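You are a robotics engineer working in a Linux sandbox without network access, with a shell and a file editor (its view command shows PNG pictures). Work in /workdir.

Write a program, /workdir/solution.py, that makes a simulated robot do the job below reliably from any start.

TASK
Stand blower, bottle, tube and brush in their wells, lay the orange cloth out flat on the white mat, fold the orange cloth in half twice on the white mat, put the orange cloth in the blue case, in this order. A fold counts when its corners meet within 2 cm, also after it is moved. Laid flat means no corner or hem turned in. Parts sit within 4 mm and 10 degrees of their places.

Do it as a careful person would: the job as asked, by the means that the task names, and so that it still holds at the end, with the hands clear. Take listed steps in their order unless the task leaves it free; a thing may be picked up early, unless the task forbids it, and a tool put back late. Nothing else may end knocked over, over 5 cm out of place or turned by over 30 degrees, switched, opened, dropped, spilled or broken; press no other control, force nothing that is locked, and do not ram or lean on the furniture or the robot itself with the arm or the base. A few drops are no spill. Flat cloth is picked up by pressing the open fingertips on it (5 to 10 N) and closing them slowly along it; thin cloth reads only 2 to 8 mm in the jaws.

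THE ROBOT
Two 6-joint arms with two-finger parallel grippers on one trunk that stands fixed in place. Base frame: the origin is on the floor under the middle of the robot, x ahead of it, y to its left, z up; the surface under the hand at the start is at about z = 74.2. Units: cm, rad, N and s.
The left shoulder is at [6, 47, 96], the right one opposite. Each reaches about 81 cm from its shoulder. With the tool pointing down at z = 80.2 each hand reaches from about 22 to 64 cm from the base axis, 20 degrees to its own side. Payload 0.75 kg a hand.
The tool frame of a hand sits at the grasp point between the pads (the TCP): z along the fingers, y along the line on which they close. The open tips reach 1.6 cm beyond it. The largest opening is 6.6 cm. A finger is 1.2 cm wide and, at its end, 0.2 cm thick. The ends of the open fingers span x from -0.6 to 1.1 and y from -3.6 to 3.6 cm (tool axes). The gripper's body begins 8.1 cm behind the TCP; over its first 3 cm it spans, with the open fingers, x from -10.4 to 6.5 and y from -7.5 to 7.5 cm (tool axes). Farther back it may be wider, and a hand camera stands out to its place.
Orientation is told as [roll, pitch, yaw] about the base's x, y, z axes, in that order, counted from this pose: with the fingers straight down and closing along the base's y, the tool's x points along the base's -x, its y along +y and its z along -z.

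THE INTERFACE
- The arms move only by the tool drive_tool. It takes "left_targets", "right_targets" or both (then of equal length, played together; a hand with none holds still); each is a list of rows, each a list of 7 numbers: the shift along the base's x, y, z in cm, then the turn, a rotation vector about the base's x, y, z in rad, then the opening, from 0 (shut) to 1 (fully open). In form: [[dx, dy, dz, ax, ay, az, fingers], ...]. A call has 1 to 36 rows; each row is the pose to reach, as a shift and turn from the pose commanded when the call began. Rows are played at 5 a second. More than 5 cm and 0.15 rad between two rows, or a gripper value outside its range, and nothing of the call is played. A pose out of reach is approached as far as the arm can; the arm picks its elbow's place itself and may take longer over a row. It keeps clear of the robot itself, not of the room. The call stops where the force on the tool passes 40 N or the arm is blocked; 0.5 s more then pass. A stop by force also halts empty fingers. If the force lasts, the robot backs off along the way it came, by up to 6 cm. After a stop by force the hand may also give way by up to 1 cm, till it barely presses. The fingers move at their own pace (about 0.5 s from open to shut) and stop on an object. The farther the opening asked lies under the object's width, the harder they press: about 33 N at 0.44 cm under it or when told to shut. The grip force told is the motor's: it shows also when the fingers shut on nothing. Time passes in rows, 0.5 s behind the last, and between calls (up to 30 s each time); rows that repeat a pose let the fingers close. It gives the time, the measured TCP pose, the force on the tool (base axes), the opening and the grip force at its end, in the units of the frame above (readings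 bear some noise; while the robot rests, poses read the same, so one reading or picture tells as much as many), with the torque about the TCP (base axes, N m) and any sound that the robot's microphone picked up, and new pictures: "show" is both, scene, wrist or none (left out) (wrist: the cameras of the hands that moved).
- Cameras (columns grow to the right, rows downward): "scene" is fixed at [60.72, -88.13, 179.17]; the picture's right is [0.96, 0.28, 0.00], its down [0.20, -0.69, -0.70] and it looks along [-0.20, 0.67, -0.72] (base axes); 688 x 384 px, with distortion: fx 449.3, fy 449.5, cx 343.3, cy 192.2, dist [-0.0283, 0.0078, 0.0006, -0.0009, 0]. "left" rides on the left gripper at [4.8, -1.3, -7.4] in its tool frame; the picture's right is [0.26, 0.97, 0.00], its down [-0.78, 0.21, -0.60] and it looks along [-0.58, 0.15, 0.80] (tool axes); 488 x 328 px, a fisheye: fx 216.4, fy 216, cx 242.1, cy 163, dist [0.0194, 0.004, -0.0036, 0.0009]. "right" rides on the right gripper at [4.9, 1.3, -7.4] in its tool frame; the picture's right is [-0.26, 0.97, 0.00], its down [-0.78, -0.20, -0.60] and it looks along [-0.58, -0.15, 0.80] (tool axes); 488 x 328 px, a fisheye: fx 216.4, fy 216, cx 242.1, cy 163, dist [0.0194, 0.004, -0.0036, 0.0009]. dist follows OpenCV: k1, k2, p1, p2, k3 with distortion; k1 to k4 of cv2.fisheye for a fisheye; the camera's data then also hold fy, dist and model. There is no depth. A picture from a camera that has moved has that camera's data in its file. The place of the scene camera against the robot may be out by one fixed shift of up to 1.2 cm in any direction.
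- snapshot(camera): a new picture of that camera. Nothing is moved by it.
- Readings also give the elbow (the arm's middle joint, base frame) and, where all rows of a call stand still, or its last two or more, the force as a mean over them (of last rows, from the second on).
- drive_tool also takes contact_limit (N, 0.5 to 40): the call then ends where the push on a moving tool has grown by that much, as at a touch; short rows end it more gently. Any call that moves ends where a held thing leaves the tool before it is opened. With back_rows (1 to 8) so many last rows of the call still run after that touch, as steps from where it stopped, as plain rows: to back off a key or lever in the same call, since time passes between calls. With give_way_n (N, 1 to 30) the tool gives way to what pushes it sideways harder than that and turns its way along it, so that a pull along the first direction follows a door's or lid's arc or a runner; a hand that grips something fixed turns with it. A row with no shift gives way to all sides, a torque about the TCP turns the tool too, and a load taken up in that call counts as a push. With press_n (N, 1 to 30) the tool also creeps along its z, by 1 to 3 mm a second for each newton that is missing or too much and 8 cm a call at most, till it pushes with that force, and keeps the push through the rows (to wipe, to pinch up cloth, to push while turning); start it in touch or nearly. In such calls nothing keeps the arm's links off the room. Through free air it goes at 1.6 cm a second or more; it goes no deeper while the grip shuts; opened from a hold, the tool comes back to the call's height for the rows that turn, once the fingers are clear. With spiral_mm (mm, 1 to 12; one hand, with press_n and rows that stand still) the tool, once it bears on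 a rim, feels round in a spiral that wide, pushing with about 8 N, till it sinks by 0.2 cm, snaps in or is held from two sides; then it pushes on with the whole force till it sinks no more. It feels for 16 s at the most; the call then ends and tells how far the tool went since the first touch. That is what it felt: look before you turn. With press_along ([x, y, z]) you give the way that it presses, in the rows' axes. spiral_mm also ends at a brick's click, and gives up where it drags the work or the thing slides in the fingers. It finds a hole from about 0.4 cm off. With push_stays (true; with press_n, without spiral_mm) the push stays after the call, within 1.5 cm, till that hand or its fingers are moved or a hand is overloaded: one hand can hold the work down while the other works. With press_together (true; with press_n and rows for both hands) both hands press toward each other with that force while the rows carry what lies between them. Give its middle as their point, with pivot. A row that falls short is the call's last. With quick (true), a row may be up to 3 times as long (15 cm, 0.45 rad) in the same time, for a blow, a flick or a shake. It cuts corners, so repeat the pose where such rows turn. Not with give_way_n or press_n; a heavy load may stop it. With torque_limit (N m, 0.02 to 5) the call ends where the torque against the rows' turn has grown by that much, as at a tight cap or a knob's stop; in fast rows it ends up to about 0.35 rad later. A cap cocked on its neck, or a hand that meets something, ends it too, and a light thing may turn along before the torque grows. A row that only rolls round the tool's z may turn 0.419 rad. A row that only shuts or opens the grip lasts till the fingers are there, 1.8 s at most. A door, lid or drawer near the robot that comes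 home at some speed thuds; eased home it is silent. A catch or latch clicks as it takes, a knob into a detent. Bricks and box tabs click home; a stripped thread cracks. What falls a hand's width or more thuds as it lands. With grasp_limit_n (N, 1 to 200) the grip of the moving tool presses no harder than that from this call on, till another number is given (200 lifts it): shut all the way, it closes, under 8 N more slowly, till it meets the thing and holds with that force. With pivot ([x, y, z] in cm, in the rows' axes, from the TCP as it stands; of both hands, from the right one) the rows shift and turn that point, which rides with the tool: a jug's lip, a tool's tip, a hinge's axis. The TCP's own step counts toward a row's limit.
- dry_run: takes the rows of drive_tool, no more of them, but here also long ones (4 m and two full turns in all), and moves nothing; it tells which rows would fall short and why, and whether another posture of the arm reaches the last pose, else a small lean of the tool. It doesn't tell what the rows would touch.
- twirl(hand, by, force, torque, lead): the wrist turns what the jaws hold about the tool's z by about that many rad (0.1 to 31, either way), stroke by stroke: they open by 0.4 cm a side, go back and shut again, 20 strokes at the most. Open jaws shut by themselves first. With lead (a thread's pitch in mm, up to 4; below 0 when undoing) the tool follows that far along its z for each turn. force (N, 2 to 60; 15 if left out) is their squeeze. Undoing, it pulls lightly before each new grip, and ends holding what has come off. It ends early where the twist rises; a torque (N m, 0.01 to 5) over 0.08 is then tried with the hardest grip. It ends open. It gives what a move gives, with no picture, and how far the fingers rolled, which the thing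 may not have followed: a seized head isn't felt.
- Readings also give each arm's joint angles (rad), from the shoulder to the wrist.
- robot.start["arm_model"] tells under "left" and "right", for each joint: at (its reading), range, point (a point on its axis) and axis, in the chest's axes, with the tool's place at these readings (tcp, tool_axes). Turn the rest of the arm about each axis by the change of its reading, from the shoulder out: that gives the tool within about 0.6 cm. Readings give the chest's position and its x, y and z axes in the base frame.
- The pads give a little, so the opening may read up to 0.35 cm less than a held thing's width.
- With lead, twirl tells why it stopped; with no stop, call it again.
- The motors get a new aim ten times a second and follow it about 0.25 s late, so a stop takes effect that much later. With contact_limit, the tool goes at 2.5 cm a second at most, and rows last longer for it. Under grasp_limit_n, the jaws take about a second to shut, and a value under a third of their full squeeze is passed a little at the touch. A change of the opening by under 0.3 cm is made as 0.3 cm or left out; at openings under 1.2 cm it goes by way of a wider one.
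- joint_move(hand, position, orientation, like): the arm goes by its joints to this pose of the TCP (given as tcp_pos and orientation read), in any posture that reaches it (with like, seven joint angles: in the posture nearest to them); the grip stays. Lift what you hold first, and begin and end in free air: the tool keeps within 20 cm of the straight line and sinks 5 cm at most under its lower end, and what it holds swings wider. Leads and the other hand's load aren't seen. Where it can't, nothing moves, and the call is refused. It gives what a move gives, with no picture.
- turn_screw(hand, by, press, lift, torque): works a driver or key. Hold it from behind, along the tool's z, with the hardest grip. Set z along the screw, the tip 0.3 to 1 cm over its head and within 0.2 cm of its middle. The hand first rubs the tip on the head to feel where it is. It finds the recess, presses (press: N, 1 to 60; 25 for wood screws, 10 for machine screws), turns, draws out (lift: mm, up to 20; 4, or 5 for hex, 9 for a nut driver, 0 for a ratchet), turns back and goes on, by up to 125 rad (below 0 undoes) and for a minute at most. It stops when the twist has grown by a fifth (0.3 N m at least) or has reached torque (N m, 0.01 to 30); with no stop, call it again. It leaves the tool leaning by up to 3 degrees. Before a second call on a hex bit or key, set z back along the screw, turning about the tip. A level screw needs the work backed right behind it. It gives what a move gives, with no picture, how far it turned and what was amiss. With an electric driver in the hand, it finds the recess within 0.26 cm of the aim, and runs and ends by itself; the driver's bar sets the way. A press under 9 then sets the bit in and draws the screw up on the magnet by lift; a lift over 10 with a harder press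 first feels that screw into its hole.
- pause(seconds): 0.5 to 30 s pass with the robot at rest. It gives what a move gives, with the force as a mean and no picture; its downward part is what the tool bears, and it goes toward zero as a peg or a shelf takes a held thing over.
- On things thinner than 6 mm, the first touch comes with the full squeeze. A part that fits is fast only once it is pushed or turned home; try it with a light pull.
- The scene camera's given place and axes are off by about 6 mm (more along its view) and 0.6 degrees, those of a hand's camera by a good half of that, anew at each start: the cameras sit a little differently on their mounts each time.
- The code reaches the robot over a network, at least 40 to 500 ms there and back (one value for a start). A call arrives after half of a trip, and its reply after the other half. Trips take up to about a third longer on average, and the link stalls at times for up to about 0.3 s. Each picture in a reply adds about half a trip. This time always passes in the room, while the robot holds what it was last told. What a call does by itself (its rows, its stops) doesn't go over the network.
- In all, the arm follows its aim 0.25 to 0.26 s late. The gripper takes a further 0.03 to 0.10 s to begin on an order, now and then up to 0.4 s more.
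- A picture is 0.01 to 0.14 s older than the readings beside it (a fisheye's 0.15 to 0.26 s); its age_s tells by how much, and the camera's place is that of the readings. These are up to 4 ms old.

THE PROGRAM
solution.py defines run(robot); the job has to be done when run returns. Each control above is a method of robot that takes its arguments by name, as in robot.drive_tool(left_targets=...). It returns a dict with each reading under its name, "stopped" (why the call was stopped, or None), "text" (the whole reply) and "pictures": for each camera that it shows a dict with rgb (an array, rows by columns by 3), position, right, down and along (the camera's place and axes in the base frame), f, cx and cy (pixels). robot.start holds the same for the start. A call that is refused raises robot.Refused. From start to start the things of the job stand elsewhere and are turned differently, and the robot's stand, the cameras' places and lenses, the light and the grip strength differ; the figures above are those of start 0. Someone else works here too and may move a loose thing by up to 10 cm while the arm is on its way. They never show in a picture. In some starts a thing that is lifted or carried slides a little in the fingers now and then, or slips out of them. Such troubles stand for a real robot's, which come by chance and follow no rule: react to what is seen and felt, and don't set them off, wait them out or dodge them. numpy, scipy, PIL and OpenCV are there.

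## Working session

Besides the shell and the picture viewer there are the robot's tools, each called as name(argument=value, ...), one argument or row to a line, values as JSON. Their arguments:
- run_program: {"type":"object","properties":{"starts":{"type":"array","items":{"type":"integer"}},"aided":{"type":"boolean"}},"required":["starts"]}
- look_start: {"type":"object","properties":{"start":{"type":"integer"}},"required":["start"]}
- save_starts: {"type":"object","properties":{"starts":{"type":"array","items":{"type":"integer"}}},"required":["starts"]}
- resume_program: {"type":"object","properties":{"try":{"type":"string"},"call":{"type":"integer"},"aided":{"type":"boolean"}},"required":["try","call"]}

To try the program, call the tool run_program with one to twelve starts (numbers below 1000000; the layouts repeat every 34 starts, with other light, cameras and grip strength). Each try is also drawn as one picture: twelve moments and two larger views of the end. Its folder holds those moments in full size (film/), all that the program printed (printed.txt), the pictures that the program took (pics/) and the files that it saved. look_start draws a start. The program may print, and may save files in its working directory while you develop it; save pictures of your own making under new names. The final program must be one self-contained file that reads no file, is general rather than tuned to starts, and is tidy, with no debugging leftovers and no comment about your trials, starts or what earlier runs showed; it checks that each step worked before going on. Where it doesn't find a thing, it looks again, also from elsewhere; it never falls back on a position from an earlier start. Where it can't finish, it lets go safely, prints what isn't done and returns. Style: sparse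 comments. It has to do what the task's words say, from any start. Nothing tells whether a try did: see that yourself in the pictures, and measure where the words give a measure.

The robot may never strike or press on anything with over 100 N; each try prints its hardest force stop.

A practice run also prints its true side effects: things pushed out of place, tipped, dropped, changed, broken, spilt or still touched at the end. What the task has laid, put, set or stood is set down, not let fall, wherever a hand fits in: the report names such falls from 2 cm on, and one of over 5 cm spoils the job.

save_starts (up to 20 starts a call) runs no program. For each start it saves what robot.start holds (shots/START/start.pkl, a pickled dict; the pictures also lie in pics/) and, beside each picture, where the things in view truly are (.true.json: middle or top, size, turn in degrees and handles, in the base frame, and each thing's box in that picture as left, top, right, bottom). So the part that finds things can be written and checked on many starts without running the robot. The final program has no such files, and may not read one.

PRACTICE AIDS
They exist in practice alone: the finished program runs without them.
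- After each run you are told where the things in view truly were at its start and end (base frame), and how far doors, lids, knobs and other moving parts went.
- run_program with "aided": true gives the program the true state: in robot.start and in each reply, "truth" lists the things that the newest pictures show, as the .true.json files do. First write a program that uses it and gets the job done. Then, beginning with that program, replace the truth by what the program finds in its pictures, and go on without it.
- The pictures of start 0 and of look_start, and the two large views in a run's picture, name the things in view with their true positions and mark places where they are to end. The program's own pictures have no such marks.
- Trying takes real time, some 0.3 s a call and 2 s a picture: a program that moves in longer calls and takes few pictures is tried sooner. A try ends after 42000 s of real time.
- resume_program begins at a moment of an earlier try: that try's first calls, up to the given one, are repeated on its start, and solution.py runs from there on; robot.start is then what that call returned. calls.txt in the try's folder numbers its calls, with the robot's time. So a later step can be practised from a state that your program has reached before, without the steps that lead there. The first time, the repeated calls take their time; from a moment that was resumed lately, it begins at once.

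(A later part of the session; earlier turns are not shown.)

```bash
cd /workdir; python3 - <<'E'
def sub(f,a,b,n=1):
    s=open(f).read(); assert a in s,(f,a); open(f,'w').write(s.replace(a,b,n))
sub('src/a_core.py','''    @property
    def slope(self):''','''    @property
    def closing(self):
        return bearing(self.pose[1][:, 1])

    @property
    def slope(self):''')
sub('src/a_core.py',"wrap(bearing(arm.pose[1][:, 1]) - route[0][1])","wrap(arm.closing - route[0][1])")
sub('src/d_items.py','''    def pack(self, item):
        seen = False
''','''    def rid_hand(self):
        """Sets a held item down on the mat, or else on whatever lies under it."""
        arm, item = self.holder
        try:
            self.put_back(arm, item)
        except Trouble:
            if self.held and arm.opening > item.radius(item.hold):
                p, R = arm.pose
                self.go(arm, (p + (TABLE_Z - self.foot_in((p, R))[2]) * UP, R), step=0.6, contact_limit=9)
                item.foot = self.foot_in(arm.pose)
            self.let_go(arm, item, FULL_OPEN)

    def pack(self, item):
        seen = False
''')
sub('src/d_items.py',"        self.held = None\n\n    # -- looking","        self.held = self.holder = None\n\n    # -- looking")
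sub('src/d_items.py',"        self.held = foot * [1, 0, 1], unit(axis * [1, 0, 1])\n","        self.held, self.holder = (foot * [1, 0, 1], unit(axis * [1, 0, 1])), (arm, item)\n")
sub('src/d_items.py','''                self.fingers({arm: max(arm.grip, 0.5) for arm in self.arms}, grasp_limit_n=200)
''','''                self.fingers({arm: max(arm.grip, 0.5) for arm in self.arms}, grasp_limit_n=200)
            except OutOfReach as trouble:
                log("UNREACHED", traceback.format_exc()[-400:])  #D
                if self.held:
                    self.rid_hand()
                self.park(*self.arms)
''')
E
sed -i 's/except OutOfReach as trouble:/except OutOfReach:/' src/d_items.py
cat > src/g_fold.py <<'E'


# ---------------------------------------------------------------- folding the cloth and putting it away

class Folder(Spreader):
    """A fold is made by hanging the cloth from its middle line and laying it down, which lines the halves up by itself."""

    def fold_place(self):
        """Where the middle of the halved cloth is to lie, within easy reach of the right hand."""
        return self.mat.point(max(-10.3, self.mat.local([37.0, 0.0])[0]), -3.5)

    def fold(self, grips, end, way, low, lean):
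        """Hangs the pinched cloth and lays it down while drawing it along way, until the middle of the hands is at end."""
        first = np.mean([arm.tip for arm in grips], 0)
        offsets = {arm: 0.98 * at_height(arm.tip - first, 0.0) for arm in grips}
        turn = wrap(bearing(way) - next(iter(grips.values())).closing, np.pi)
        leans = dict.fromkeys(grips, -lean * way)

        def along(*places, **options):
            self.draw({arm: [(at_height(point, MAT_Z + z) + rot(UP * share * turn) @ offsets[arm], grip.closing + share * turn)
                             for point, z, share in places] for arm, grip in grips.items()}, step=1.5, **options)

        self.cloth_at = end - 5 * way
        along((first, 17, 0))
        along((end - 20 * way, 17, 1), leans=leans, rest=4)
        log("  hang", ct(self), [a.opening for a in grips]); snap(self, "hang")  #D
        along(*[(end - back * way, z, 1) for back, z in ((18.4, 14), (14, 11), (4, 4), (0, low))], leans=leans)
        log("  down", ct(self))  #D
        self.release(dict.fromkeys(grips, 4 * way + 5 * lean * UP), leans)

    def first_fold(self, outline):
        near_right, far_right, far_left, near_left = outline.quad()
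        middles = (near_left + far_left) / 2, (near_right + far_right) / 2
        across = unit(middles[0] - middles[1])
        grips = {arm: Grip(middle - 2 * arm.side * across, bearing(across) - arm.side * np.pi / 2, 4.0) for arm, middle in zip(self.arms, middles)}
        if not all(self.can_take(arm, grip) for arm, grip in grips.items()):
            raise OutOfReach("the cloth's sides are out of reach")
        self.pinch(grips)
        self.fold(grips, self.fold_place() + 5.3 * self.mat.R[:, 0], self.mat.R[:, 0], 1.1, 0.0)

    def second_fold(self, outline):
        """Only a wide pinch of an upright hand gathers both layers."""
        near_right, far_right, far_left, near_left = corners = outline.quad()
        along = unit(near_left + far_left - near_right - far_right)
        middle = corners.mean(0) + (1.0 - 0.7 * (self.misses % 3)) * np.cross(UP, along)
        # the left hand cannot lean back to lay the fold down, so it leaves the upper half a little longer
        for arm, lean, shift in ((self.right, 0.5, 0.0), (self.left, 0.0, 0.5)):
            grip = Grip(middle - shift * along, bearing(along), 6.5)
            if self.can_take(arm, grip) and grip.pose[1][2, 2] < -0.96:
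                self.pinch({arm: grip}, press=9, squeeze=200, thickness=0.28)
                return self.fold({arm: grip}, self.fold_place() - 9 * self.mat.R[:, 1], -self.mat.R[:, 1], 2.0, lean)
        raise OutOfReach("the cloth's middle is out of reach")

    def in_case(self, outline):
        return np.abs(self.case.local(outline.points)[:, :2]).max() < Case.HALF

    def stow(self, outline):
        """The inner finger holds the layers down while the outer one rolls the fold up; the cloth is then drawn in over the wall."""
        arm = self.right
        near_right, far_right, far_left, near_left = outline.quad()
        inward = unit(near_left + far_left - near_right - far_right)
        grip = Grip((near_right + far_right) / 2 + 1.3 * inward, bearing(inward), 5.0, 2.5 * inward)
        if not self.can_take(arm, grip):
            raise OutOfReach("the folded cloth is out of reach")
        self.pinch({arm: grip}, squeeze=200, thickness=0.28)

        def past_wall(way, z):
            return self.case.point(0, Case.HALF - way, Case.FLOOR + z), grip.closing + wrap(self.case.yaw + np.pi / 2 - grip.closing)

        self.draw({arm: [(arm.tip - back * inward + z * UP, grip.closing) for back, z in ((1.5, 7), (2, 15))] + [past_wall(-5, 15)]},
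                  step=1.5, rest=3)
        rough = Case.guess(self.scene(), self.mat)
        log("  hang", ct(self), arm.opening, rough and rough.place - self.case.place); snap(self, "hang", arm)  #D
        if rough and norm(rough.centre - self.case.centre) > 2:
            self.place_case(rough)
            self.draw({arm: [past_wall(-5, 15)]}, step=1.5, rest=3)
        self.cloth_at, leans = self.case.point(0, 0, Case.FLOOR), {arm: 0.5 * self.case.R[:, 1]}
        self.draw({arm: [past_wall(2, 10), past_wall(7, 7)]}, step=1.5)
        self.draw({arm: [past_wall(13, 4), past_wall(15.6, 2)]}, step=1.2, leans=leans)
        self.release({arm: 2.5 * (UP - self.case.R[:, 1])}, leans)
E
cat > src/h_job.py <<'E'


# ---------------------------------------------------------------- the job

class Job(Folder):
    def __init__(self, robot):
        super().__init__(robot)
        self.cloth_state = "not laid flat, folded or in the case"

    def pack_items(self):
        self.locate_case()
        for item in self.items:
            self.pack(item)
            log("PACKED", item.name, self.reading["t"])  #D
        self.heap = self.heap[:0]

    def pack_cloth(self):
        """Each step follows from what the cloth is seen to be; where a fold has gone wrong it is spread anew."""
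        folds, stuck = 0, False
        for _ in range(45):
            if folds == 2:
                self.park(self.left)
                self.locate_case()
            outline = self.see_cloth(37 - 5 * folds)
            log("   shape", folds, outline.sides(), *outline.dents(), "pairs", pairs(self), "CALL", self.ncalls)  #D
            if folds == 2 and self.in_case(outline) and outline.is_folded(2):
                self.cloth_state = None
                return
            if stuck or not outline.is_folded(folds):
                folds = 0
            on_mat = np.abs(self.mat.local(outline.points)).max() < MAT_HALF
            try:
                if stuck or not (folds or (on_mat and outline.is_folded(0))):
                    self.cloth_state, stuck = "not laid flat, folded or in the case", False
                    self.spread_once(outline)
                elif folds < 2:
                    self.cloth_state = "not folded twice or in the case"
                    (self.first_fold, self.second_fold)[folds](outline)
                    folds += 1
                else:
                    self.cloth_state = "not in the case"
                    self.stow(outline)
            except (Lost, OutOfReach) as trouble:
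                log("LOST", repr(trouble), traceback.format_exc()[-300:] if isinstance(trouble, OutOfReach) else "")  #D
                stuck = isinstance(trouble, OutOfReach)
                self.drop_safely()
        raise Trouble("the cloth does not come right")

    def let_go_of_all(self):
        if self.held:
            self.rid_hand()
        self.drop_safely()
        self.park(*self.arms)

    def undone(self):
        missing = [f"the {item.name} is not in its well" for item in self.items if item not in self.packed]
        return missing + [f"the cloth is {self.cloth_state}"] * bool(self.cloth_state)
E
cat > src/z_run.py <<'E'


def run(robot):
    job = Job(robot)
    try:
        job.calibrate()
        job.pack_items()
        job.pack_cloth()
        job.park(*job.arms)
    except Trouble as trouble:
        print(f"Stopped: {trouble}. Not done: {'; '.join(job.undone()) or 'nothing'}.")
        try:
            job.let_go_of_all()
        except Trouble as further:
            print(f"The hands could not be cleared: {further}.")
E
python3 - <<'E'
s=open('/workdir/dev.py').read()
s=s.replace("def state_of(c):\n    d={k:v for k,v in c.__dict__.items() if k not in ('robot','left','right','arms','reading')}",
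"def state_of(c):\n    d={k:v for k,v in c.__dict__.items() if k not in ('robot','left','right','arms','reading','holder','outline','packed')}; d['npacked']=[i.name for i in c.packed]")
s=s.replace("    c.arms=tuple(c.arms); c.left,c.right=c.arms\n","""    c.arms=tuple(c.arms); c.left,c.right=c.arms
    c.packed=[i for i in c.items if i.name in d.get('npacked',[p.name for p in d.get('packed',[])])]; c.holder=c.outline=None; c.cloth_state='x'
    if len(c.packed)==4: c.heap=c.heap[:0]
""")
s=s.replace("""def pairs(c):
""","""def pairs(c):
    if not truth(c,'cloth'): return None
""")
s=s.replace("    dump(NOTES,'notes')\n","    dump(NOTES[-1],'note%02d'%(len(NOTES)-1))\n")
s=s.replace("def ct(c):\n    t=truth(c,'cloth')","def ct(c):\n    t=truth(c,'cloth')")
open('/workdir/dev.py','w').write(s)
E
cat > full.py <<'E'
def run(robot):
    def body(c):
        try:
            c.calibrate(); c.calibrated=1; c.pack_items()
            c.park(*c.arms); checkpoint(c,'packed'); log('CALL',c.ncalls)
            c.pack_cloth(); c.park(*c.arms); log('DONE',c.reading['t'],c.ncalls)
        except Trouble as e:
            log('FAILED',traceback.format_exc()[-500:]); print('FAILED',e); c.let_go_of_all()
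    record(Job,robot,body)
E
cat > cloth.py <<'E'
def run(robot):
    e=Exp(robot,'/workdir/runs/NAME/packed')
    def body(c):
        c.pack_cloth(); c.park(*c.arms); log('DONE',c.reading['t'],c.ncalls)
    record(e.c,robot,body)
E
cat > both.py <<'E'
from lib import *
import sys
d='runs/'+sys.argv[1] if len(sys.argv)>1 else sorted(glob.glob('runs/*'))[-1]; N=[load(f) for f in sorted(glob.glob(d+'/note??.pkl'))]
parts=[]
if N:
    sheet([draw_note(n,0,316,24,label=str(i)) for i,n in enumerate(N)],'v/c.png',5); parts.append(cv2.imread('v/c.png'))
if os.path.exists(d+'/sheet.png') and len(sys.argv)<3: parts.append(cv2.imread(d+'/sheet.png'))
if parts:
    W=max(p.shape[1] for p in parts)
    cv2.imwrite('v/a.png',np.vstack([cv2.copyMakeBorder(x,0,0,0,W-x.shape[1],0) for x in parts]))
L=open(d+'/log.txt').read(); L=L[max(0,L.find('SEEN 0')):]
if len(sys.argv)<3: print(d); print(''.join(l[:210].rstrip()+'\n' for l in L.splitlines()))
E
./build.sh full.py; python3 -m pyflakes solution.py 2>/dev/null | head; sed 's/NAME/029_start13/' cloth.py > t3.py; ./build.sh t3.py; df -h . | tail -1; du -sh runs
```

```text
/dev/vda        252G  3.2G   78G   4% /
1.7G	runs
```

resume_program(
  try="029_start13",
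  call=250,
  aided=true,
)

```text
start 13: the program ran to its end; ended at 801 s after 197 calls; force stops 0; side effects: ck cloth is still touched; picture: runs/043_start13/film.png
truly, at the start (base frame, cm): black air blower middle [54.8, 41.6, 79.4], turned -17.0 degrees; white spray bottle middle [64.8, 50.7, 79.1], turned -159.0 degrees; yellow swab tube middle [63.3, 37.9, 78.2], turned -23.0 degrees; red keyboard brush middle [70.7, 20.0, 78.6], turned -93.0 degrees; orange cloth middle [35.5, 33.6, 76.4], its own corners [[31.5, 32.4, 74.1], [39.5, 26.9, 74.1], [30.8, 36.2, 74.3], [38.2, 47.8, 74.1]], 23% lying open; white mat top [48.5, 1.0, 74.2], turned -90.0 degrees; blue case top [42.0, -32.5, 74.4], turned -90.0 degrees; blue case middle [45.2, -32.5, 75.5], turned -90.0 degrees
truly, at the end (base frame, cm): black air blower middle [56.6, -24.5, 79.8], turned -111.0 degrees; white spray bottle middle [56.5, -30.8, 79.5], turned 136.0 degrees; yellow swab tube middle [56.7, -36.3, 78.6], turned -65.0 degrees; red keyboard brush middle [56.7, -41.3, 79.0], turned -104.0 degrees; orange cloth middle [49.7, 1.8, 74.5], its own corners [[36.2, 17.6, 74.3], [36.5, -10.2, 75.9], [64.0, -10.1, 74.3], [64.6, 12.5, 74.3]], 89% lying open; blue case top [42.0, -32.5, 74.4], turned -90.0 degrees; blue case middle [45.2, -32.5, 75.5], turned -90.0 degrees
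FAILED OutOfReach('the left hand cannot reach [62. 11. 78.]')
```

```bash
cd /workdir; python3 both.py
```

```text
runs/043_start13
SEEN 0 404.0 area 189 True (0.23, 81.8) 0:0.54 1:0.11 2:0.04 3:0.84*3 4:0.00 5:0.00
   shape 0 [12.02 23.03  9.85 16.33] [1.46 3.18 2.24 1.61] 2.05 pairs [ 9.71 12.74 13.76 16.79  3.87 20.94] CALL [4]
drape 3 0 [-11.4   43.97] -2.5 -3.02
  down [ 0.11  0.04 -0.32 74.17  7.4 ]
  closing None [(0.2, 16.9)]
  pinched [(0.2, 17.5)] 420.0 own [[31.5, 32.4, 74.1], [39.5, 26.9, 74.1], [30.7, 36.0, 74.1], [35.9, 46.2, 74.1]] open 0.21 top 81.3
SEEN 1 447.0 area 362 True (0.45, 78.3) 0:0.01 1:0.33 2:0.00*1 3:0.65*2
   shape 0 [12.69 28.95 30.31 34.05] [ 0.47  1.63  1.15 15.28] 13.07 pairs [12.01 14.39 27.41 25.06 15.45 35.4 ] CALL [22]
lay 1 0 0.25 True [0, 0] [0.25 0.24] 1.0
  down [ 0.16 -0.22  0.39 74.46  7.9 ] [ 0.03  0.14  0.18 74.31  7.1 ]
  closing None [(0.42, 17.0), (0.29, 17.9)]
  pinched [(0.42, 17.4), (0.29, 17.2)] 460.4 own [[44.3, 15.6, 74.3], [38.7, 24.5, 75.3], [29.6, 14.5, 74.4], [42.5, -5.8, 76.5]] open 0.41 top 78.3
  hang own [[42.8, 10.6, 100.7], [46.6, 13.6, 94.4], [41.5, -6.6, 85.2], [47.3, -9.7, 108.6]] open 0.22 top 108.6
  path -26.04 14.96
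SEEN 2 483.5 area 597 True (0.71, 76.4) 0:0.92*2 1:0.70 2:0.10 3:0.00
   shape 0 [26.27 29.79 16.91 27.44] [0.21 2.2  0.9  2.45] 1.35 pairs [ 7.01 26.47 26.77 26.21 25.57 32.53] CALL [39]
lay 0 1 0.64 False [0, 1] [-1.32 -1.8 ] -1.0
  down [ 0.06 -0.31  0.41 74.84  6.1 ] [ 0.29  0.11  0.45 74.8   6.9 ]
  closing None [(0.21, 32.9), (0.32, 30.8)]
  pinched [(0.22, 17.4), (0.38, 16.8)] 497.8 own [[54.2, 12.3, 75.3], [48.8, 16.4, 74.3], [41.7, -9.1, 74.9], [64.3, -9.1, 76.4]] open 0.67 top 76.4
   pull 10.14 10.0 -2.1
   pull 10.74 10.44 1.45
   pull 11.34 10.82 7.6
  hang own [[49.6, -7.4, 84.4], [50.7, 13.5, 84.5], [50.5, 11.5, 104.9], [50.7, -9.3, 104.9]] open 0.13 top 108.8
  path 17.96 -17.5
SEEN 3 529.5 area 648 True (0.78, 77.1) 0:0.04 1:0.23*3 2:0.14 3:0.48*1 4:0.00 5:0.22*2
   shape 0 [28.38 23.55 27.7  23.79] [2.65 1.05 0.86 1.61] 1.01 pairs [21.68 26.34 22.7  23.64 32.63 34.13] CALL [60]
lay 3 1 0.29 False [0, 0] [0.1 1.3] 1.0
  down [ 0.19 -0.07  0.08 74.6   5.2 ] [ 0.15  0.18  0.8  74.39  9.3 ]
  closing None [(0.24, 17.6), (0.35, 16.2)]
  pinched [(0.24, 17.1), (0.35, 16.2)] 546.5 own [[56.2, -8.9, 75.7], [59.7, 10.2, 75.3], [32.9, 15.3, 74.3], [35.6, -7.3, 74.3]] open 0.73 top 77.1
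   pull 13.07 13.05 -0.05
   pull 13.67 13.69 1.45
   pull 14.27 14.21 -0.05
   pull 14.87 14.83 -0.05
   pull 15.47 15.17 5.0
  hang own [[47.9, -1.1, 91.6], [47.6, 17.9, 106.6], [42.0, -0.6, 92.4], [47.4, -16.1, 106.2]] open 0.31 top 108.7
  path -26.04 14.96
SEEN 4 577.2 area 448 True (0.53, 76.3) 0:0.45*2 1:0.49 2:0.20*1 3:0.00
   shape 0 [25.08 43.04 25.79  7.1 ] [ 0.4   4.97  3.54 -0.13] 2.97 pairs [24.44 28.25 26.79 22.94  5.31 35.01] CALL [83]
lay 2 1 0.27 False [0, 3] [-0.38 -0.15] 1.0
  down [ 0.15 -0.39  0.7  74.61  5.9 ] [ 0.1   0.13  0.23 74.63  6.1 ]
  down [ 0.09  0.28 -0.   74.66  6.1 ] [ 0.41  0.18 -0.06 74.7   5.9 ]
  down [ 0.16 -0.17 -0.16 74.64  4.3 ] [ 0.17 -0.02 -0.13 74.77  5.9 ]
  closing None [(0.32, 16.4), (1.08, 12.2)]
  pinched [(0.32, 17.0), (1.04, 15.8)] 601.6 own [[48.1, 1.4, 74.7], [62.9, 20.0, 75.7], [43.0, 0.7, 74.3], [64.1, -11.9, 74.6]] open 0.52 top 76.4
   pull 13.76 13.72 -3.85
   pull 14.36 14.21 1.95
   pull 14.96 14.72 4.85
   pull 15.56 15.17 6.85
  hang own [[46.4, 1.6, 91.6], [47.1, 19.0, 106.6], [40.7, -2.0, 95.1], [45.2, -16.1, 105.1]] open 0.33 top 110.1
  path -26.04 14.96
SEEN 5 635.4 area 427 True (0.51, 76.5) 0:0.12 1:0.00*3 2:0.00 3:0.01 4:0.32 5:0.70*2
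   shape 0 [27.32 42.4   1.19 32.28] [0.37 4.74 3.06 4.19] 4.07 pairs [23.5  27.74 24.42 24.12  4.25 35.16] CALL [113]
lay 4 5 0.29 False [0, 1] [1.01 0.82] -1.0
  down [ 0.15 -0.02  0.29 74.56  5.2 ] [ 0.41  0.45  0.04 74.28  6.8 ]
  down [ 0.15 -0.37  0.03 74.64  4.5 ] [-0.17 -0.13  0.11 74.31  6.6 ]
  down [-0.08  0.44  0.02 74.55  6.3 ] [ 0.09 -0.04 -0.21 74.27  7.6 ]
  closing None [(0.2, 16.9), (0.25, 16.6)]
  pinched [(0.21, 17.2), (0.25, 17.4)] 658.0 own [[47.4, -0.5, 74.3], [60.2, 17.7, 75.4], [44.6, -3.8, 74.3], [63.2, -16.4, 74.3]] open 0.46 top 76.6
   pull 11.71 11.67 -2.8
   pull 12.31 11.89 3.1
  hang own [[49.5, 13.4, 81.7], [47.9, 14.4, 107.3], [51.2, -12.6, 106.4], [54.3, -13.5, 84.6]] open 0.12 top 108.7
  path 17.96 -17.5
SEEN 6 687.2 area 804 True (0.95, 77.2) 0:0.81*2 1:0.00 2:0.37*0 3:0.17
   shape 0 [27.73 28.78 28.73 28.65] [-0.26  2.2   0.75  0.76] 0.74 pairs [27.59 28.36 26.83 28.25 39.97 38.3 ] CALL [141]
lay 3 0 0.62 True [0, 0] [-0.24 -0.08] -1.0
LOST Lost('the cloth is not where it was')
SEEN 7 701.3 area 812 True (0.95, 77.2) 0:0.79*2 1:0.00 2:0.34*0 3:0.10
   shape 0 [27.97 29.05 28.79 28.71] [0.14 2.19 0.81 0.79] 0.72 pairs [27.59 28.36 26.83 28.25 39.97 38.3 ] CALL [148]
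lay 2 3 0.24 True [0, 3] [1.47 1.35] -1.0
  down [ 0.23 -0.26  0.6  74.46  8.  ] [ 0.1   0.54  0.37 74.43  6.  ]
  down [ 0.05  0.22  0.02 74.49  6.4 ] [ 0.05  0.24  0.34 74.55  6.4 ]
  closing None [(0.22, 33.4), (1.43, 2.1)]
  pinched [(0.25, 17.9), (0.24, 16.5)] 723.8 own [[55.9, 17.8, 74.3], [32.6, 14.7, 75.3], [30.0, -10.7, 74.3], [56.7, -8.9, 77.3]] open 0.89 top 77.3
  hang own [[48.1, 10.8, 105.1], [51.1, -10.1, 104.3], [50.5, -16.9, 85.2], [52.5, 10.4, 82.4]] open 0.17 top 108.1
  path 17.96 -17.5
SEEN 8 747.1 area 792 True (0.94, 75.8) 0:0.00 1:0.69*2 2:0.73 3:0.65*0
   shape 0 [28.28 28.45 28.99 28.14] [3.93 0.66 0.81 0.13] 2.02 pairs [25.74 25.87 28.41 28.6  41.53 34.8 ] CALL [171]
lay 2 1 3.4 True [0, 0] [0.18 0.15] 1.0
  down [ 0.22 -0.07 -0.43 74.73  4.1 ] [ 0.26  0.06  0.26 74.38  5.9 ]
  closing None [(0.25, 17.8), (0.25, 17.1)]
  pinched [(0.25, 16.7), (0.25, 17.3)] 762.1 own [[32.5, 15.3, 74.3], [33.3, -10.8, 75.1], [59.2, -14.3, 74.3], [60.5, 8.6, 74.3]] open 0.89 top 75.9
  hang own [[44.3, 13.5, 82.3], [43.1, -10.5, 82.7], [48.4, -7.4, 104.9], [47.5, 10.8, 104.2]] open 0.2 top 107.4
  path -26.04 14.96
SEEN 9 785.3 area 809 True (0.96, 76.0) 0:0.00 1:0.00 2:0.76*2 3:0.22*3 4:0.00 5:0.67*0
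   shape 0 [29.38 27.76 28.44 28.5 ] [1.83 0.45 0.6  0.16] 0.58 pairs [27.36 27.63 29.1  28.03 41.54 37.59] CALL [188]
lay 3 2 1.44 True [0, 0] [-0.06  0.05] 1.0
  down [ 0.07 -0.18 -0.05 74.78  5.5 ] [ 0.35  0.05  0.14 74.69  5.6 ]
  closing None [(0.24, 17.3), (0.24, 17.3)]
  pinched [(0.24, 16.9), (0.24, 17.2)] 800.6 own [[36.2, 17.6, 74.3], [36.5, -10.2, 75.9], [64.0, -10.1, 74.3], [64.6, 12.5, 74.3]] open 0.89 top 76.0
LOST OutOfReach('the left hand cannot reach [62. 11. 77.]') nings[arm][part]) for arm, path in paths.items()}
                  ~~~~~~~~^^^^^^^^^^^^^^^^^^^^^^^^^^^^^^^^^^^^^^^^^^^^^^
  File "solution.py", line 538, in rows
    raise OutOfReach(f"the {self.name} hand cannot reach {np.round(p)}")
<run_path>.OutOfReach: the left hand cannot reach [62. 11. 77.]

FAILED 800.6 ^^^^^^^^^^^^^^^^^^^^^^^^^^^^^^^^^^^^^^^^^^^^^^^^^^^^^
  File "solution.py", line 631, in trace
    return self.follow(paths, grips, rest, **options)
           ~~~~~~~~~~~^^^^^^^^^^^^^^^^^^^^^^^^^^^^^^^
  File "solution.py", line 587, in follow
    plans = {arm: arm.rows([path[i] for i in part], openings[arm][part]) for arm, path in paths.items()}
                  ~~~~~~~~^^^^^^^^^^^^^^^^^^^^^^^^^^^^^^^^^^^^^^^^^^^^^^
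  File "solution.py", line 538, in rows
    raise OutOfReach(f"the {self.name} hand cannot reach {np.round(p)}")
<run_path>.OutOfReach: the left hand cannot reach [62. 11. 78.]
```

View /workdir/v/a.png

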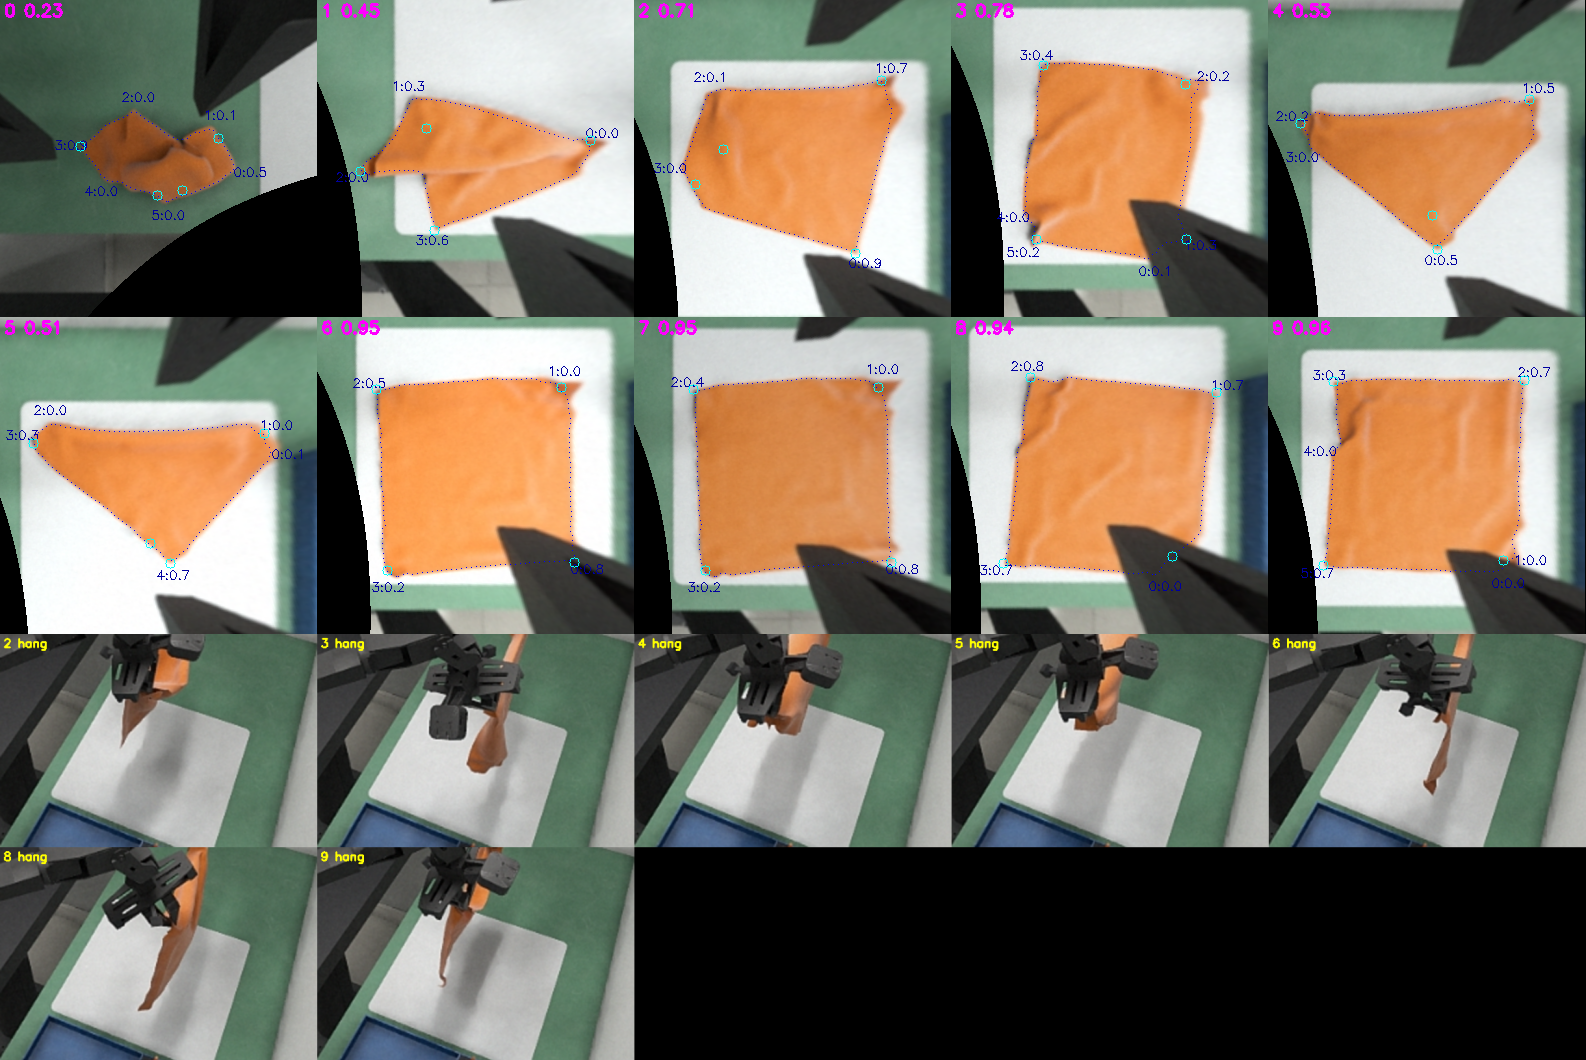

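```bash
cd /workdir; cat > t.py <<'E'
from lib import *
d='runs/043_start13/'
ims=[]
for k,c in ((6,1),(8,1),(9,1),(8,3),(9,3),(6,0)):
    n=load(d+'note%02d'%k); p=n['own'][c]
    for v in n['views'][:2]:
        g=Grid(p,8,16/380); im=np.nan_to_num(g.draw(v,v.rgb.astype(np.float32),MAT_Z+.3))[::-1,::-1]
        ims.append(np.clip((im-40)*1.3,0,255))
S=load(d+'shots'); 
for v in S:
    if 687.5<v.t<700: ims.append(cv2.resize(v.rgb,(381,256)))
for v in S:
    if 787<v.t<800: ims.append(cv2.resize(v.rgb,(381,256)))
sheet(ims,'v/a.png',4)
E
python3 t.py
```

```text
(no output)
```

View /workdir/v/a.png

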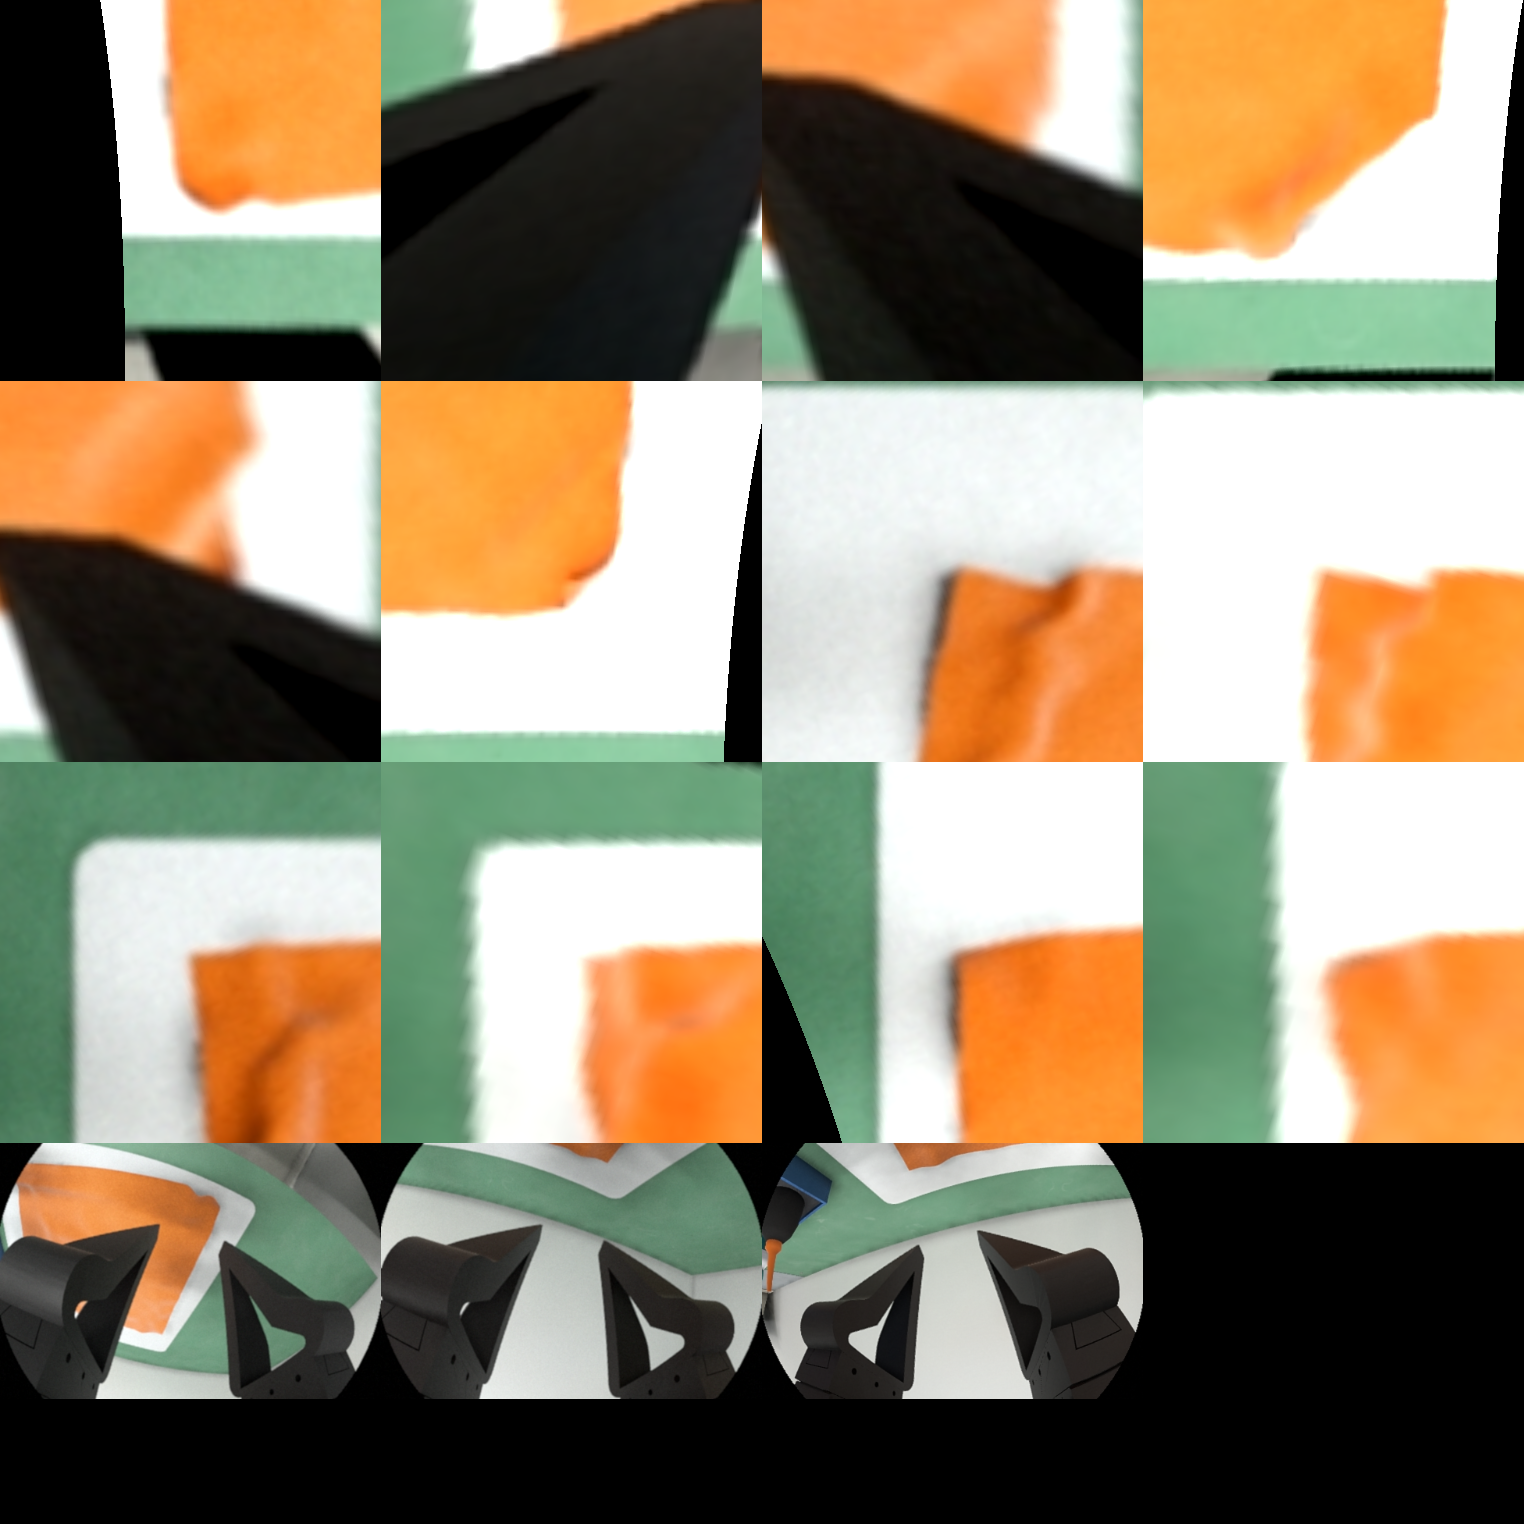

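```bash
cd /workdir; python3 - <<'E'
def sub(f,a,b,n=1):
    s=open(f).read(); assert a in s,(f,a); open(f,'w').write(s.replace(a,b,n))
f='src/f_cloth.py'
sub(f,'''        self.move(above(10.0), {arm: grip.width / FULL_OPEN for arm, grip in grips.items()}, step=3)
''','''        self.move(above(10.0), dict.fromkeys(grips, 1.0), step=3)
''')
sub(f,'''            self.move(above(2.5), step=2)
''','''            self.move(above(2.5), {arm: grip.width / FULL_OPEN for arm, grip in grips.items()}, step=2)
''')
f='src/a_core.py'
sub(f,'''    def inverse(self, p, R, q=None):
        """Joint readings for a pose, well inside the joints' ranges, or None."""''','''    def inverse(self, p, R, q=None, slack=False):
        """Joint readings for a pose, well inside the joints' ranges, or None; with slack, near enough will do."""''')
sub(f,"        low[2] = 0.45\n","        low[2] = 0.3 if slack else 0.45\n")
sub(f,'''            q = np.clip(q + step * min(1, 0.5 / np.abs(step).max()), low, high)
        return None''','''            q = np.clip(q + step * min(1, 0.5 / np.abs(step).max()), low, high)
        return q if slack and np.abs(miss).max() < 1.5 else None''')
sub(f,"ahead = self.inverse(p, R, q)","ahead = self.inverse(p, R, q, slack=True)")
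E
cat >> dev.py <<'E'
def close(c,arm,p,tag,swings=(0,),h=13):
    for sw in swings:
        pose=c.viewpoint(arm,p,h,sw,.45,.3)
        if pose is None: continue
        c.rise(arm,82); c.go(arm,pose,grip=1.0,step=3,rest=2); v=c.look(arm); u=v.project(p).astype(int)
        im=cv2.copyMakeBorder(v.rgb,100,100,100,100,0)[u[1]:u[1]+200,u[0]:u[0]+200]; im=cv2.resize(im,(488,488),interpolation=cv2.INTER_CUBIC)
        cv2.putText(im,tag,(5,20),0,.6,(0,0,255),2); SNAPS.append(im); sheet(SNAPS,"sheet.png",5,.65)
def stroke(c,lines,press=2,closing=None,w=0.0,rate=.6):
    grips={}
    for a,(p,q) in lines.items():
        for flip in (0,np.pi):
            g=Grip(p,bearing(q-p)+flip,w)
            if abs(c.twist(a,p,g.closing))<1.9 and c.can_take(a,g): grips[a]=g; break
    log('stroke gap',len(grips)==2 and hands_gap(*[g.pose for g in grips.values()]))
    c.touch_down(grips,press); n=int(max(norm(q-p) for p,q in lines.values())/rate)
    st=c.bear_down({a:[((q-p)*s,a.grip) for s in np.r_[np.linspace(0,1,n+1)[1:],1]] for a,(p,q) in lines.items()},press)
    log(' stroked',st,[(a.tip-lines[a][1],a.force) for a in lines],ct(c))
    c.move({a:[(a.pose[0]+6*UP,a.pose[1])] for a in lines},step=1.5)
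E
cat > e26.py <<'E'
def run(robot):
    e=Exp(robot,'/workdir/runs/029_start3/packed')
    def body(c):
        c.cloth_at=c.mat.point(2,0); o=seen(c); L,R=c.arms; nr,fr,fl,nl=o.quad()
        c.park(L); close(c,R,nr+[2,2,0],'before',(-.9,0,.9))
        u=unit(nl-nr); i=unit(fr-nr)*1.5
        stroke(c,{L:(nl+i-5*u,nl+i+1*u),R:(nr+i+5.5*u,nr+i-.5*u)},2,w=1.3)
        o=seen(c); c.park(L); close(c,R,nr+[2,2,0],'after',(-.9,.9))
    record(e.c,robot,body)
E
./build.sh e26.py
```

```text
(no output)
```

resume_program(
  try="034_start3",
  call=374,
  aided=true,
)

```text
start 3: the program ran to its end; ended at 697 s after 30 calls; force stops 0; side effects: none; picture: runs/044_start3/film.png
truly, at the start (base frame, cm): black air blower middle [65.7, 27.0, 79.4], turned -166.0 degrees; white spray bottle middle [56.9, 35.1, 79.1], turned 154.0 degrees; yellow swab tube middle [44.6, 55.5, 78.2], turned 93.0 degrees; red keyboard brush middle [54.5, 29.1, 78.6], turned -87.0 degrees; orange cloth middle [31.4, 35.8, 75.7], its own corners [[27.6, 35.3, 74.1], [34.2, 29.2, 74.1], [34.2, 30.2, 76.7], [34.9, 48.3, 74.2]], 24% lying open; white mat top [43.5, 6.0, 74.2], turned -90.0 degrees; blue case top [37.0, -27.5, 74.4], turned -90.0 degrees; blue case middle [40.2, -27.5, 75.5], turned -90.0 degrees
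truly, at the end (base frame, cm): black air blower middle [51.3, -19.9, 79.8], turned 75.0 degrees; white spray bottle middle [51.5, -26.3, 79.5], turned 95.0 degrees; yellow swab tube middle [51.3, -31.6, 78.6], turned 29.0 degrees; red keyboard brush middle [51.4, -36.6, 79.0], turned -137.0 degrees; orange cloth middle [46.0, 5.8, 74.4], its own corners [[60.5, -9.3, 74.5], [61.1, 20.0, 74.7], [31.6, 21.2, 74.6], [31.7, -8.4, 74.3]], 99% lying open; white mat top [43.5, 6.0, 74.2], turned -90.0 degrees; blue case top [36.8, -27.9, 74.4], turned -90.0 degrees; blue case middle [40.0, -27.9, 75.5], turned -90.0 degrees
```

```bash
cd /workdir; python3 both.py
```

```text
runs/044_start3
SEEN 0 646.0 area 842 True (0.98, 75.7) 0:0.05*3 1:0.78*0 2:0.81*1 3:0.65*2
   sides [29.27 29.53 29.5  28.22] [1.63 0.66 0.01 0.65] 0.85 pairs [29.41 29.21 28.23 27.57 41.52 39.32] own [[60.5, -9.4, 74.5], [61.1, 20.0, 74.8], [31.9, 20.7, 74.8], [33.0, -7.5, 74.3]] open 0.98 top 75.7
stroke gap 2.72
  down [ 0.02 -0.05 -0.39 74.4   5.4 ] [ 0.14  0.27  0.46 74.4   3.8 ]
 stroked None [(([-0.46, -0.51,  0.11]), ([ 2.9, -7.7,  5.3])), (([-0.09,  0.82,  0.11]), ([2.7, 8. , 4.2]))] own [[60.4, -9.3, 74.5], [61.1, 20.0, 74.8], [31.9, 21.9, 74.2], [31.4, -8.5, 74.2]] open 1.0 top 75
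SEEN 1 683.0 area 851 True (0.99, 75.1) 0:0.91*3 1:0.81*0 2:0.72*1 3:0.78*2
   sides [28.99 29.18 29.44 29.02] [ 0.52  0.4  -0.08  0.2 ] 0.3 pairs [29.31 29.52 29.6  28.81 42.02 40.88] own [[60.5, -9.3, 74.5], [61.1, 20.0, 74.7], [31.6, 21.2, 74.6], [31.7, -8.4, 74.3]] open 0.99 top 75
```

View /workdir/v/a.png

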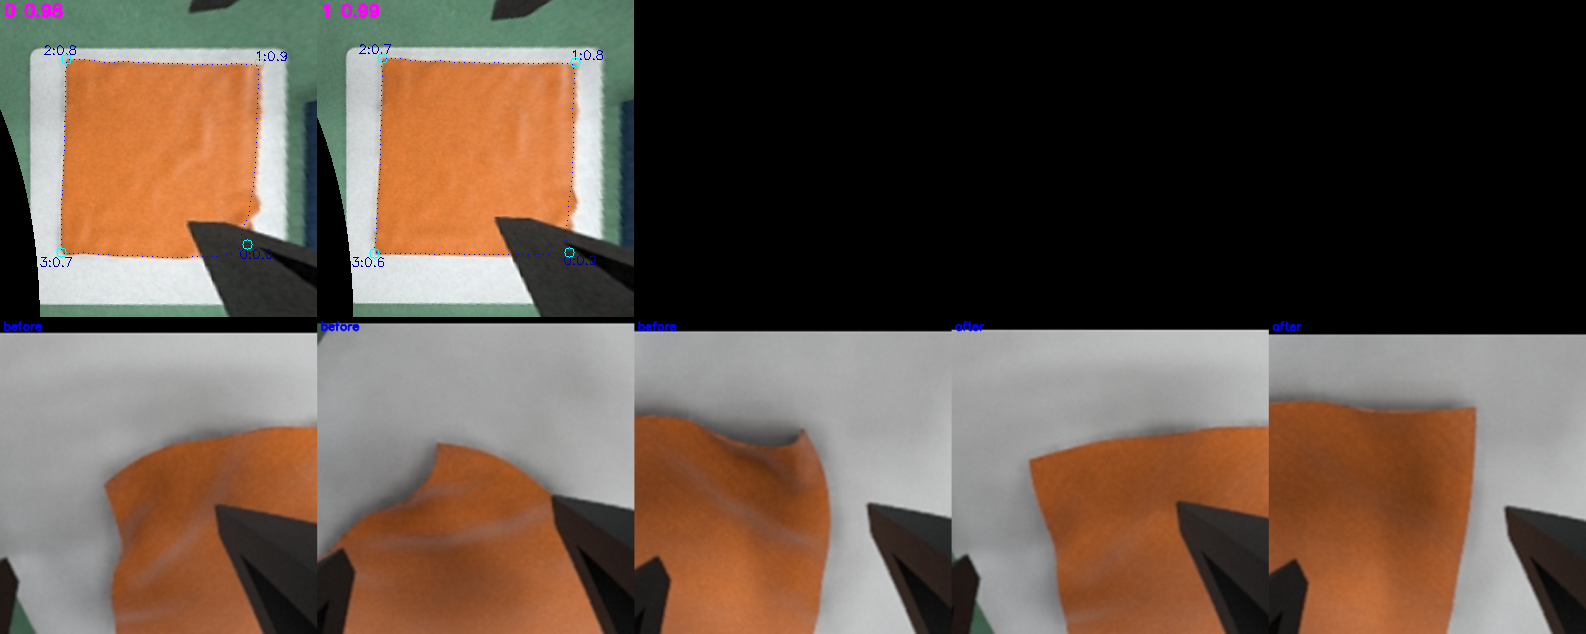

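```bash
cd /workdir; python3 - <<'E'
def sub(f,a,b,n=1):
    s=open(f).read(); assert a in s,(f,a); open(f,'w').write(s.replace(a,b,n))
f='src/f_cloth.py'
s=open(f).read()
a=s.index("    def spread_once(")
s=s[:a]+'''    def smooth(self, outline):
        """Both hands stroke outwards along the near and the far hem, which takes the creases out of the corners."""
        near_right, far_right, far_left, near_left = corners = outline.quad()
        for ends in ((far_left, far_right), (near_left, near_right)):
            across, inward = unit(ends[0] - ends[1]), unit(corners.mean(0) - np.mean(ends, 0))
            for inset in (1.6, 2.6, 3.6):
                grips, stops = ({arm: Grip(end + inset * inward - back * arm.side * across, bearing(across), 1.3)
                                 for arm, end in zip(self.arms, ends)} for back in (5.0, -0.5))
                if all(self.can_take(arm, grips[arm]) and self.can_take(arm, stops[arm]) for arm in self.arms):
                    self.touch_down(grips, 2)
                    self.bear_down({arm: [(share * (stops[arm].point - grips[arm].point), arm.grip) for share in np.linspace(0.1, 1, 10)]
                                    for arm in self.arms}, 2)
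                    log("  stroked", inset, [(a.tip - stops[a].point, a.force) for a in self.arms], ct(self))  #D
                    self.move({arm: [(arm.pose[0] + 6 * UP, arm.pose[1])] for arm in self.arms}, step=1.5)
                    break

    def pair_score(self, outline, a, b):
        """How likely two vertices are the ends of one hem, and whether that hem is seen to lie straight."""
        line = b.point - a.point
        apart = norm(line)
        in_line = min(max(way @ line for way in a.ways), -min(way @ line for way in b.ways)) > 0.96 * apart
        hem = in_line and abs(apart - SIDE) < 2
        beyond = np.mean(cross(line, outline.grid.xy[outline.mask] - a.point[:2]) > 0)
        score = (a.score + 0.15) * (b.score + 0.15) * np.exp(-abs(apart - SIDE) / 15 - min(beyond, 1 - beyond) / 0.25)
        return score * (3 if hem else 1) * (0.25 if apart > SIDE + 2 and outline.area > 380 else 1) * (1 if beyond > 0.5 else 2), hem

    def spread_once(self, outline):
        pairs = [(a, b) for a, b in itertools.permutations(outline.vertices, 2) if norm(a.point - b.point) > 15 and outline.area > 260]
        for (score, hem), a, b in sorted([(self.pair_score(outline, a, b), a, b) for a, b in pairs], key=lambda option: -option[0][0]):
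            plan = self.lay_plan(outline, a, b)
            if plan:
                log("lay", outline.vertices.index(a), outline.vertices.index(b), score, hem, [g.rank for g in plan[0].values()], np.array([*plan[1].values()]), plan[2])  #D
                return self.lay(*plan, hem)
        if self.case.gap(outline.centre) > 0:
            for vertex in sorted(outline.vertices, key=lambda v: -(v.score + 0.2) * norm(v.point - outline.centre) ** 2):
                if self.drape(outline, vertex):
                    return None
        return self.haul(outline)
'''
s=s.replace('''        start, end = (near, min(far - 2, 17.5, near + 41)) if way > 0 else (far, max(-17.5, far - 41))
''','''        start, end = (near, np.clip(near + 37, 11, 16.5)) if way > 0 else (far, max(-16.5, far - 39))
''')
s=s.replace('''        log("  hang", ct(self)); snap(self, "hang")  #D''','''        log("  hang", ct(self))  #D''')
s=s.replace('''        log("  path", start, end)  #D
''','')
open(f,'w').write(s)
f='src/h_job.py'
s=open(f).read()
a=s.index("    def pack_cloth("); b=s.index("    def let_go_of_all(")
s=s[:a]+'''    def next_step(self, outline, folds, last):
        """What to do with the cloth as it is seen now, and with how many sound folds that leaves it."""
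        if folds and outline.is_folded(folds):
            return (self.second_fold, 2) if folds == 1 else (self.stow, 2)
        square = outline.area > 740 and outline.sides().min() > 26 and abs(wrap(outline.yaw() - self.mat.yaw)) < 0.4
        if square and np.abs(self.mat.local(outline.points)).max() < MAT_HALF + 0.3:
            if last != self.smooth:
                return self.smooth, 0
            if outline.is_folded(0):
                return self.first_fold, 1
        return self.spread_once, 0

    def pack_cloth(self):
        """Where a step has gone wrong it is tried again, or the cloth is spread anew."""
        folds, last, stuck = 0, None, False
        for _ in range(45):
            if folds == 2:
                self.park(self.left)
                self.locate_case()
            outline = self.see_cloth(37 - 5 * folds)
            log("   shape", folds, outline.sides(), *outline.dents(), "pairs", pairs(self), "CALL", self.ncalls)  #D
            if folds == 2 and self.in_case(outline) and outline.is_folded(2):
                self.cloth_state = None
                return
            step, after = (self.spread_once, 0) if stuck else self.next_step(outline, folds, last)
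            log("STEP", step.__name__)  #D
            folds, stuck = min(folds, after), False
            self.cloth_state = ("not laid flat, folded or in the case", "not folded twice or in the case", "not in the case")[folds]
            try:
                step(outline)
                folds, last = after, step
            except (Lost, OutOfReach) as trouble:
                log("LOST", repr(trouble), traceback.format_exc()[-300:] if isinstance(trouble, OutOfReach) else "")  #D
                stuck = isinstance(trouble, OutOfReach)
                self.drop_safely()
        raise Trouble("the cloth does not come right")

'''+s[b:]
open(f,'w').write(s)
sub('src/e_outline.py','''    def dents(self):''','''    def yaw(self):
        near_right, far_right, far_left, near_left = self.quad()
        return bearing(far_right + far_left - near_right - near_left)

    def dents(self):''')
E
sed -i 's/for _ in range(45):/for _ in range(ROUNDS):/' src/h_job.py; sed -i 's/^class Job(Folder):/ROUNDS = 45\n\n\nclass Job(Folder):/' src/h_job.py
sed -i '1i ROUNDS=13' full.py
sed -i 's/^        pairs = \[(a, b) for/        couples = [(a, b) for/; s/a, b) for a, b in pairs\]/a, b) for a, b in couples]/' src/f_cloth.py
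sed 's/NAME/029_start3/' cloth.py | sed '1i ROUNDS=7' | sed 's/c.pack_cloth()/c.cloth_at=c.mat.point(2,0); c.pack_cloth()/' > t3.py; ./build.sh t3.py
```

```text
(no output)
```

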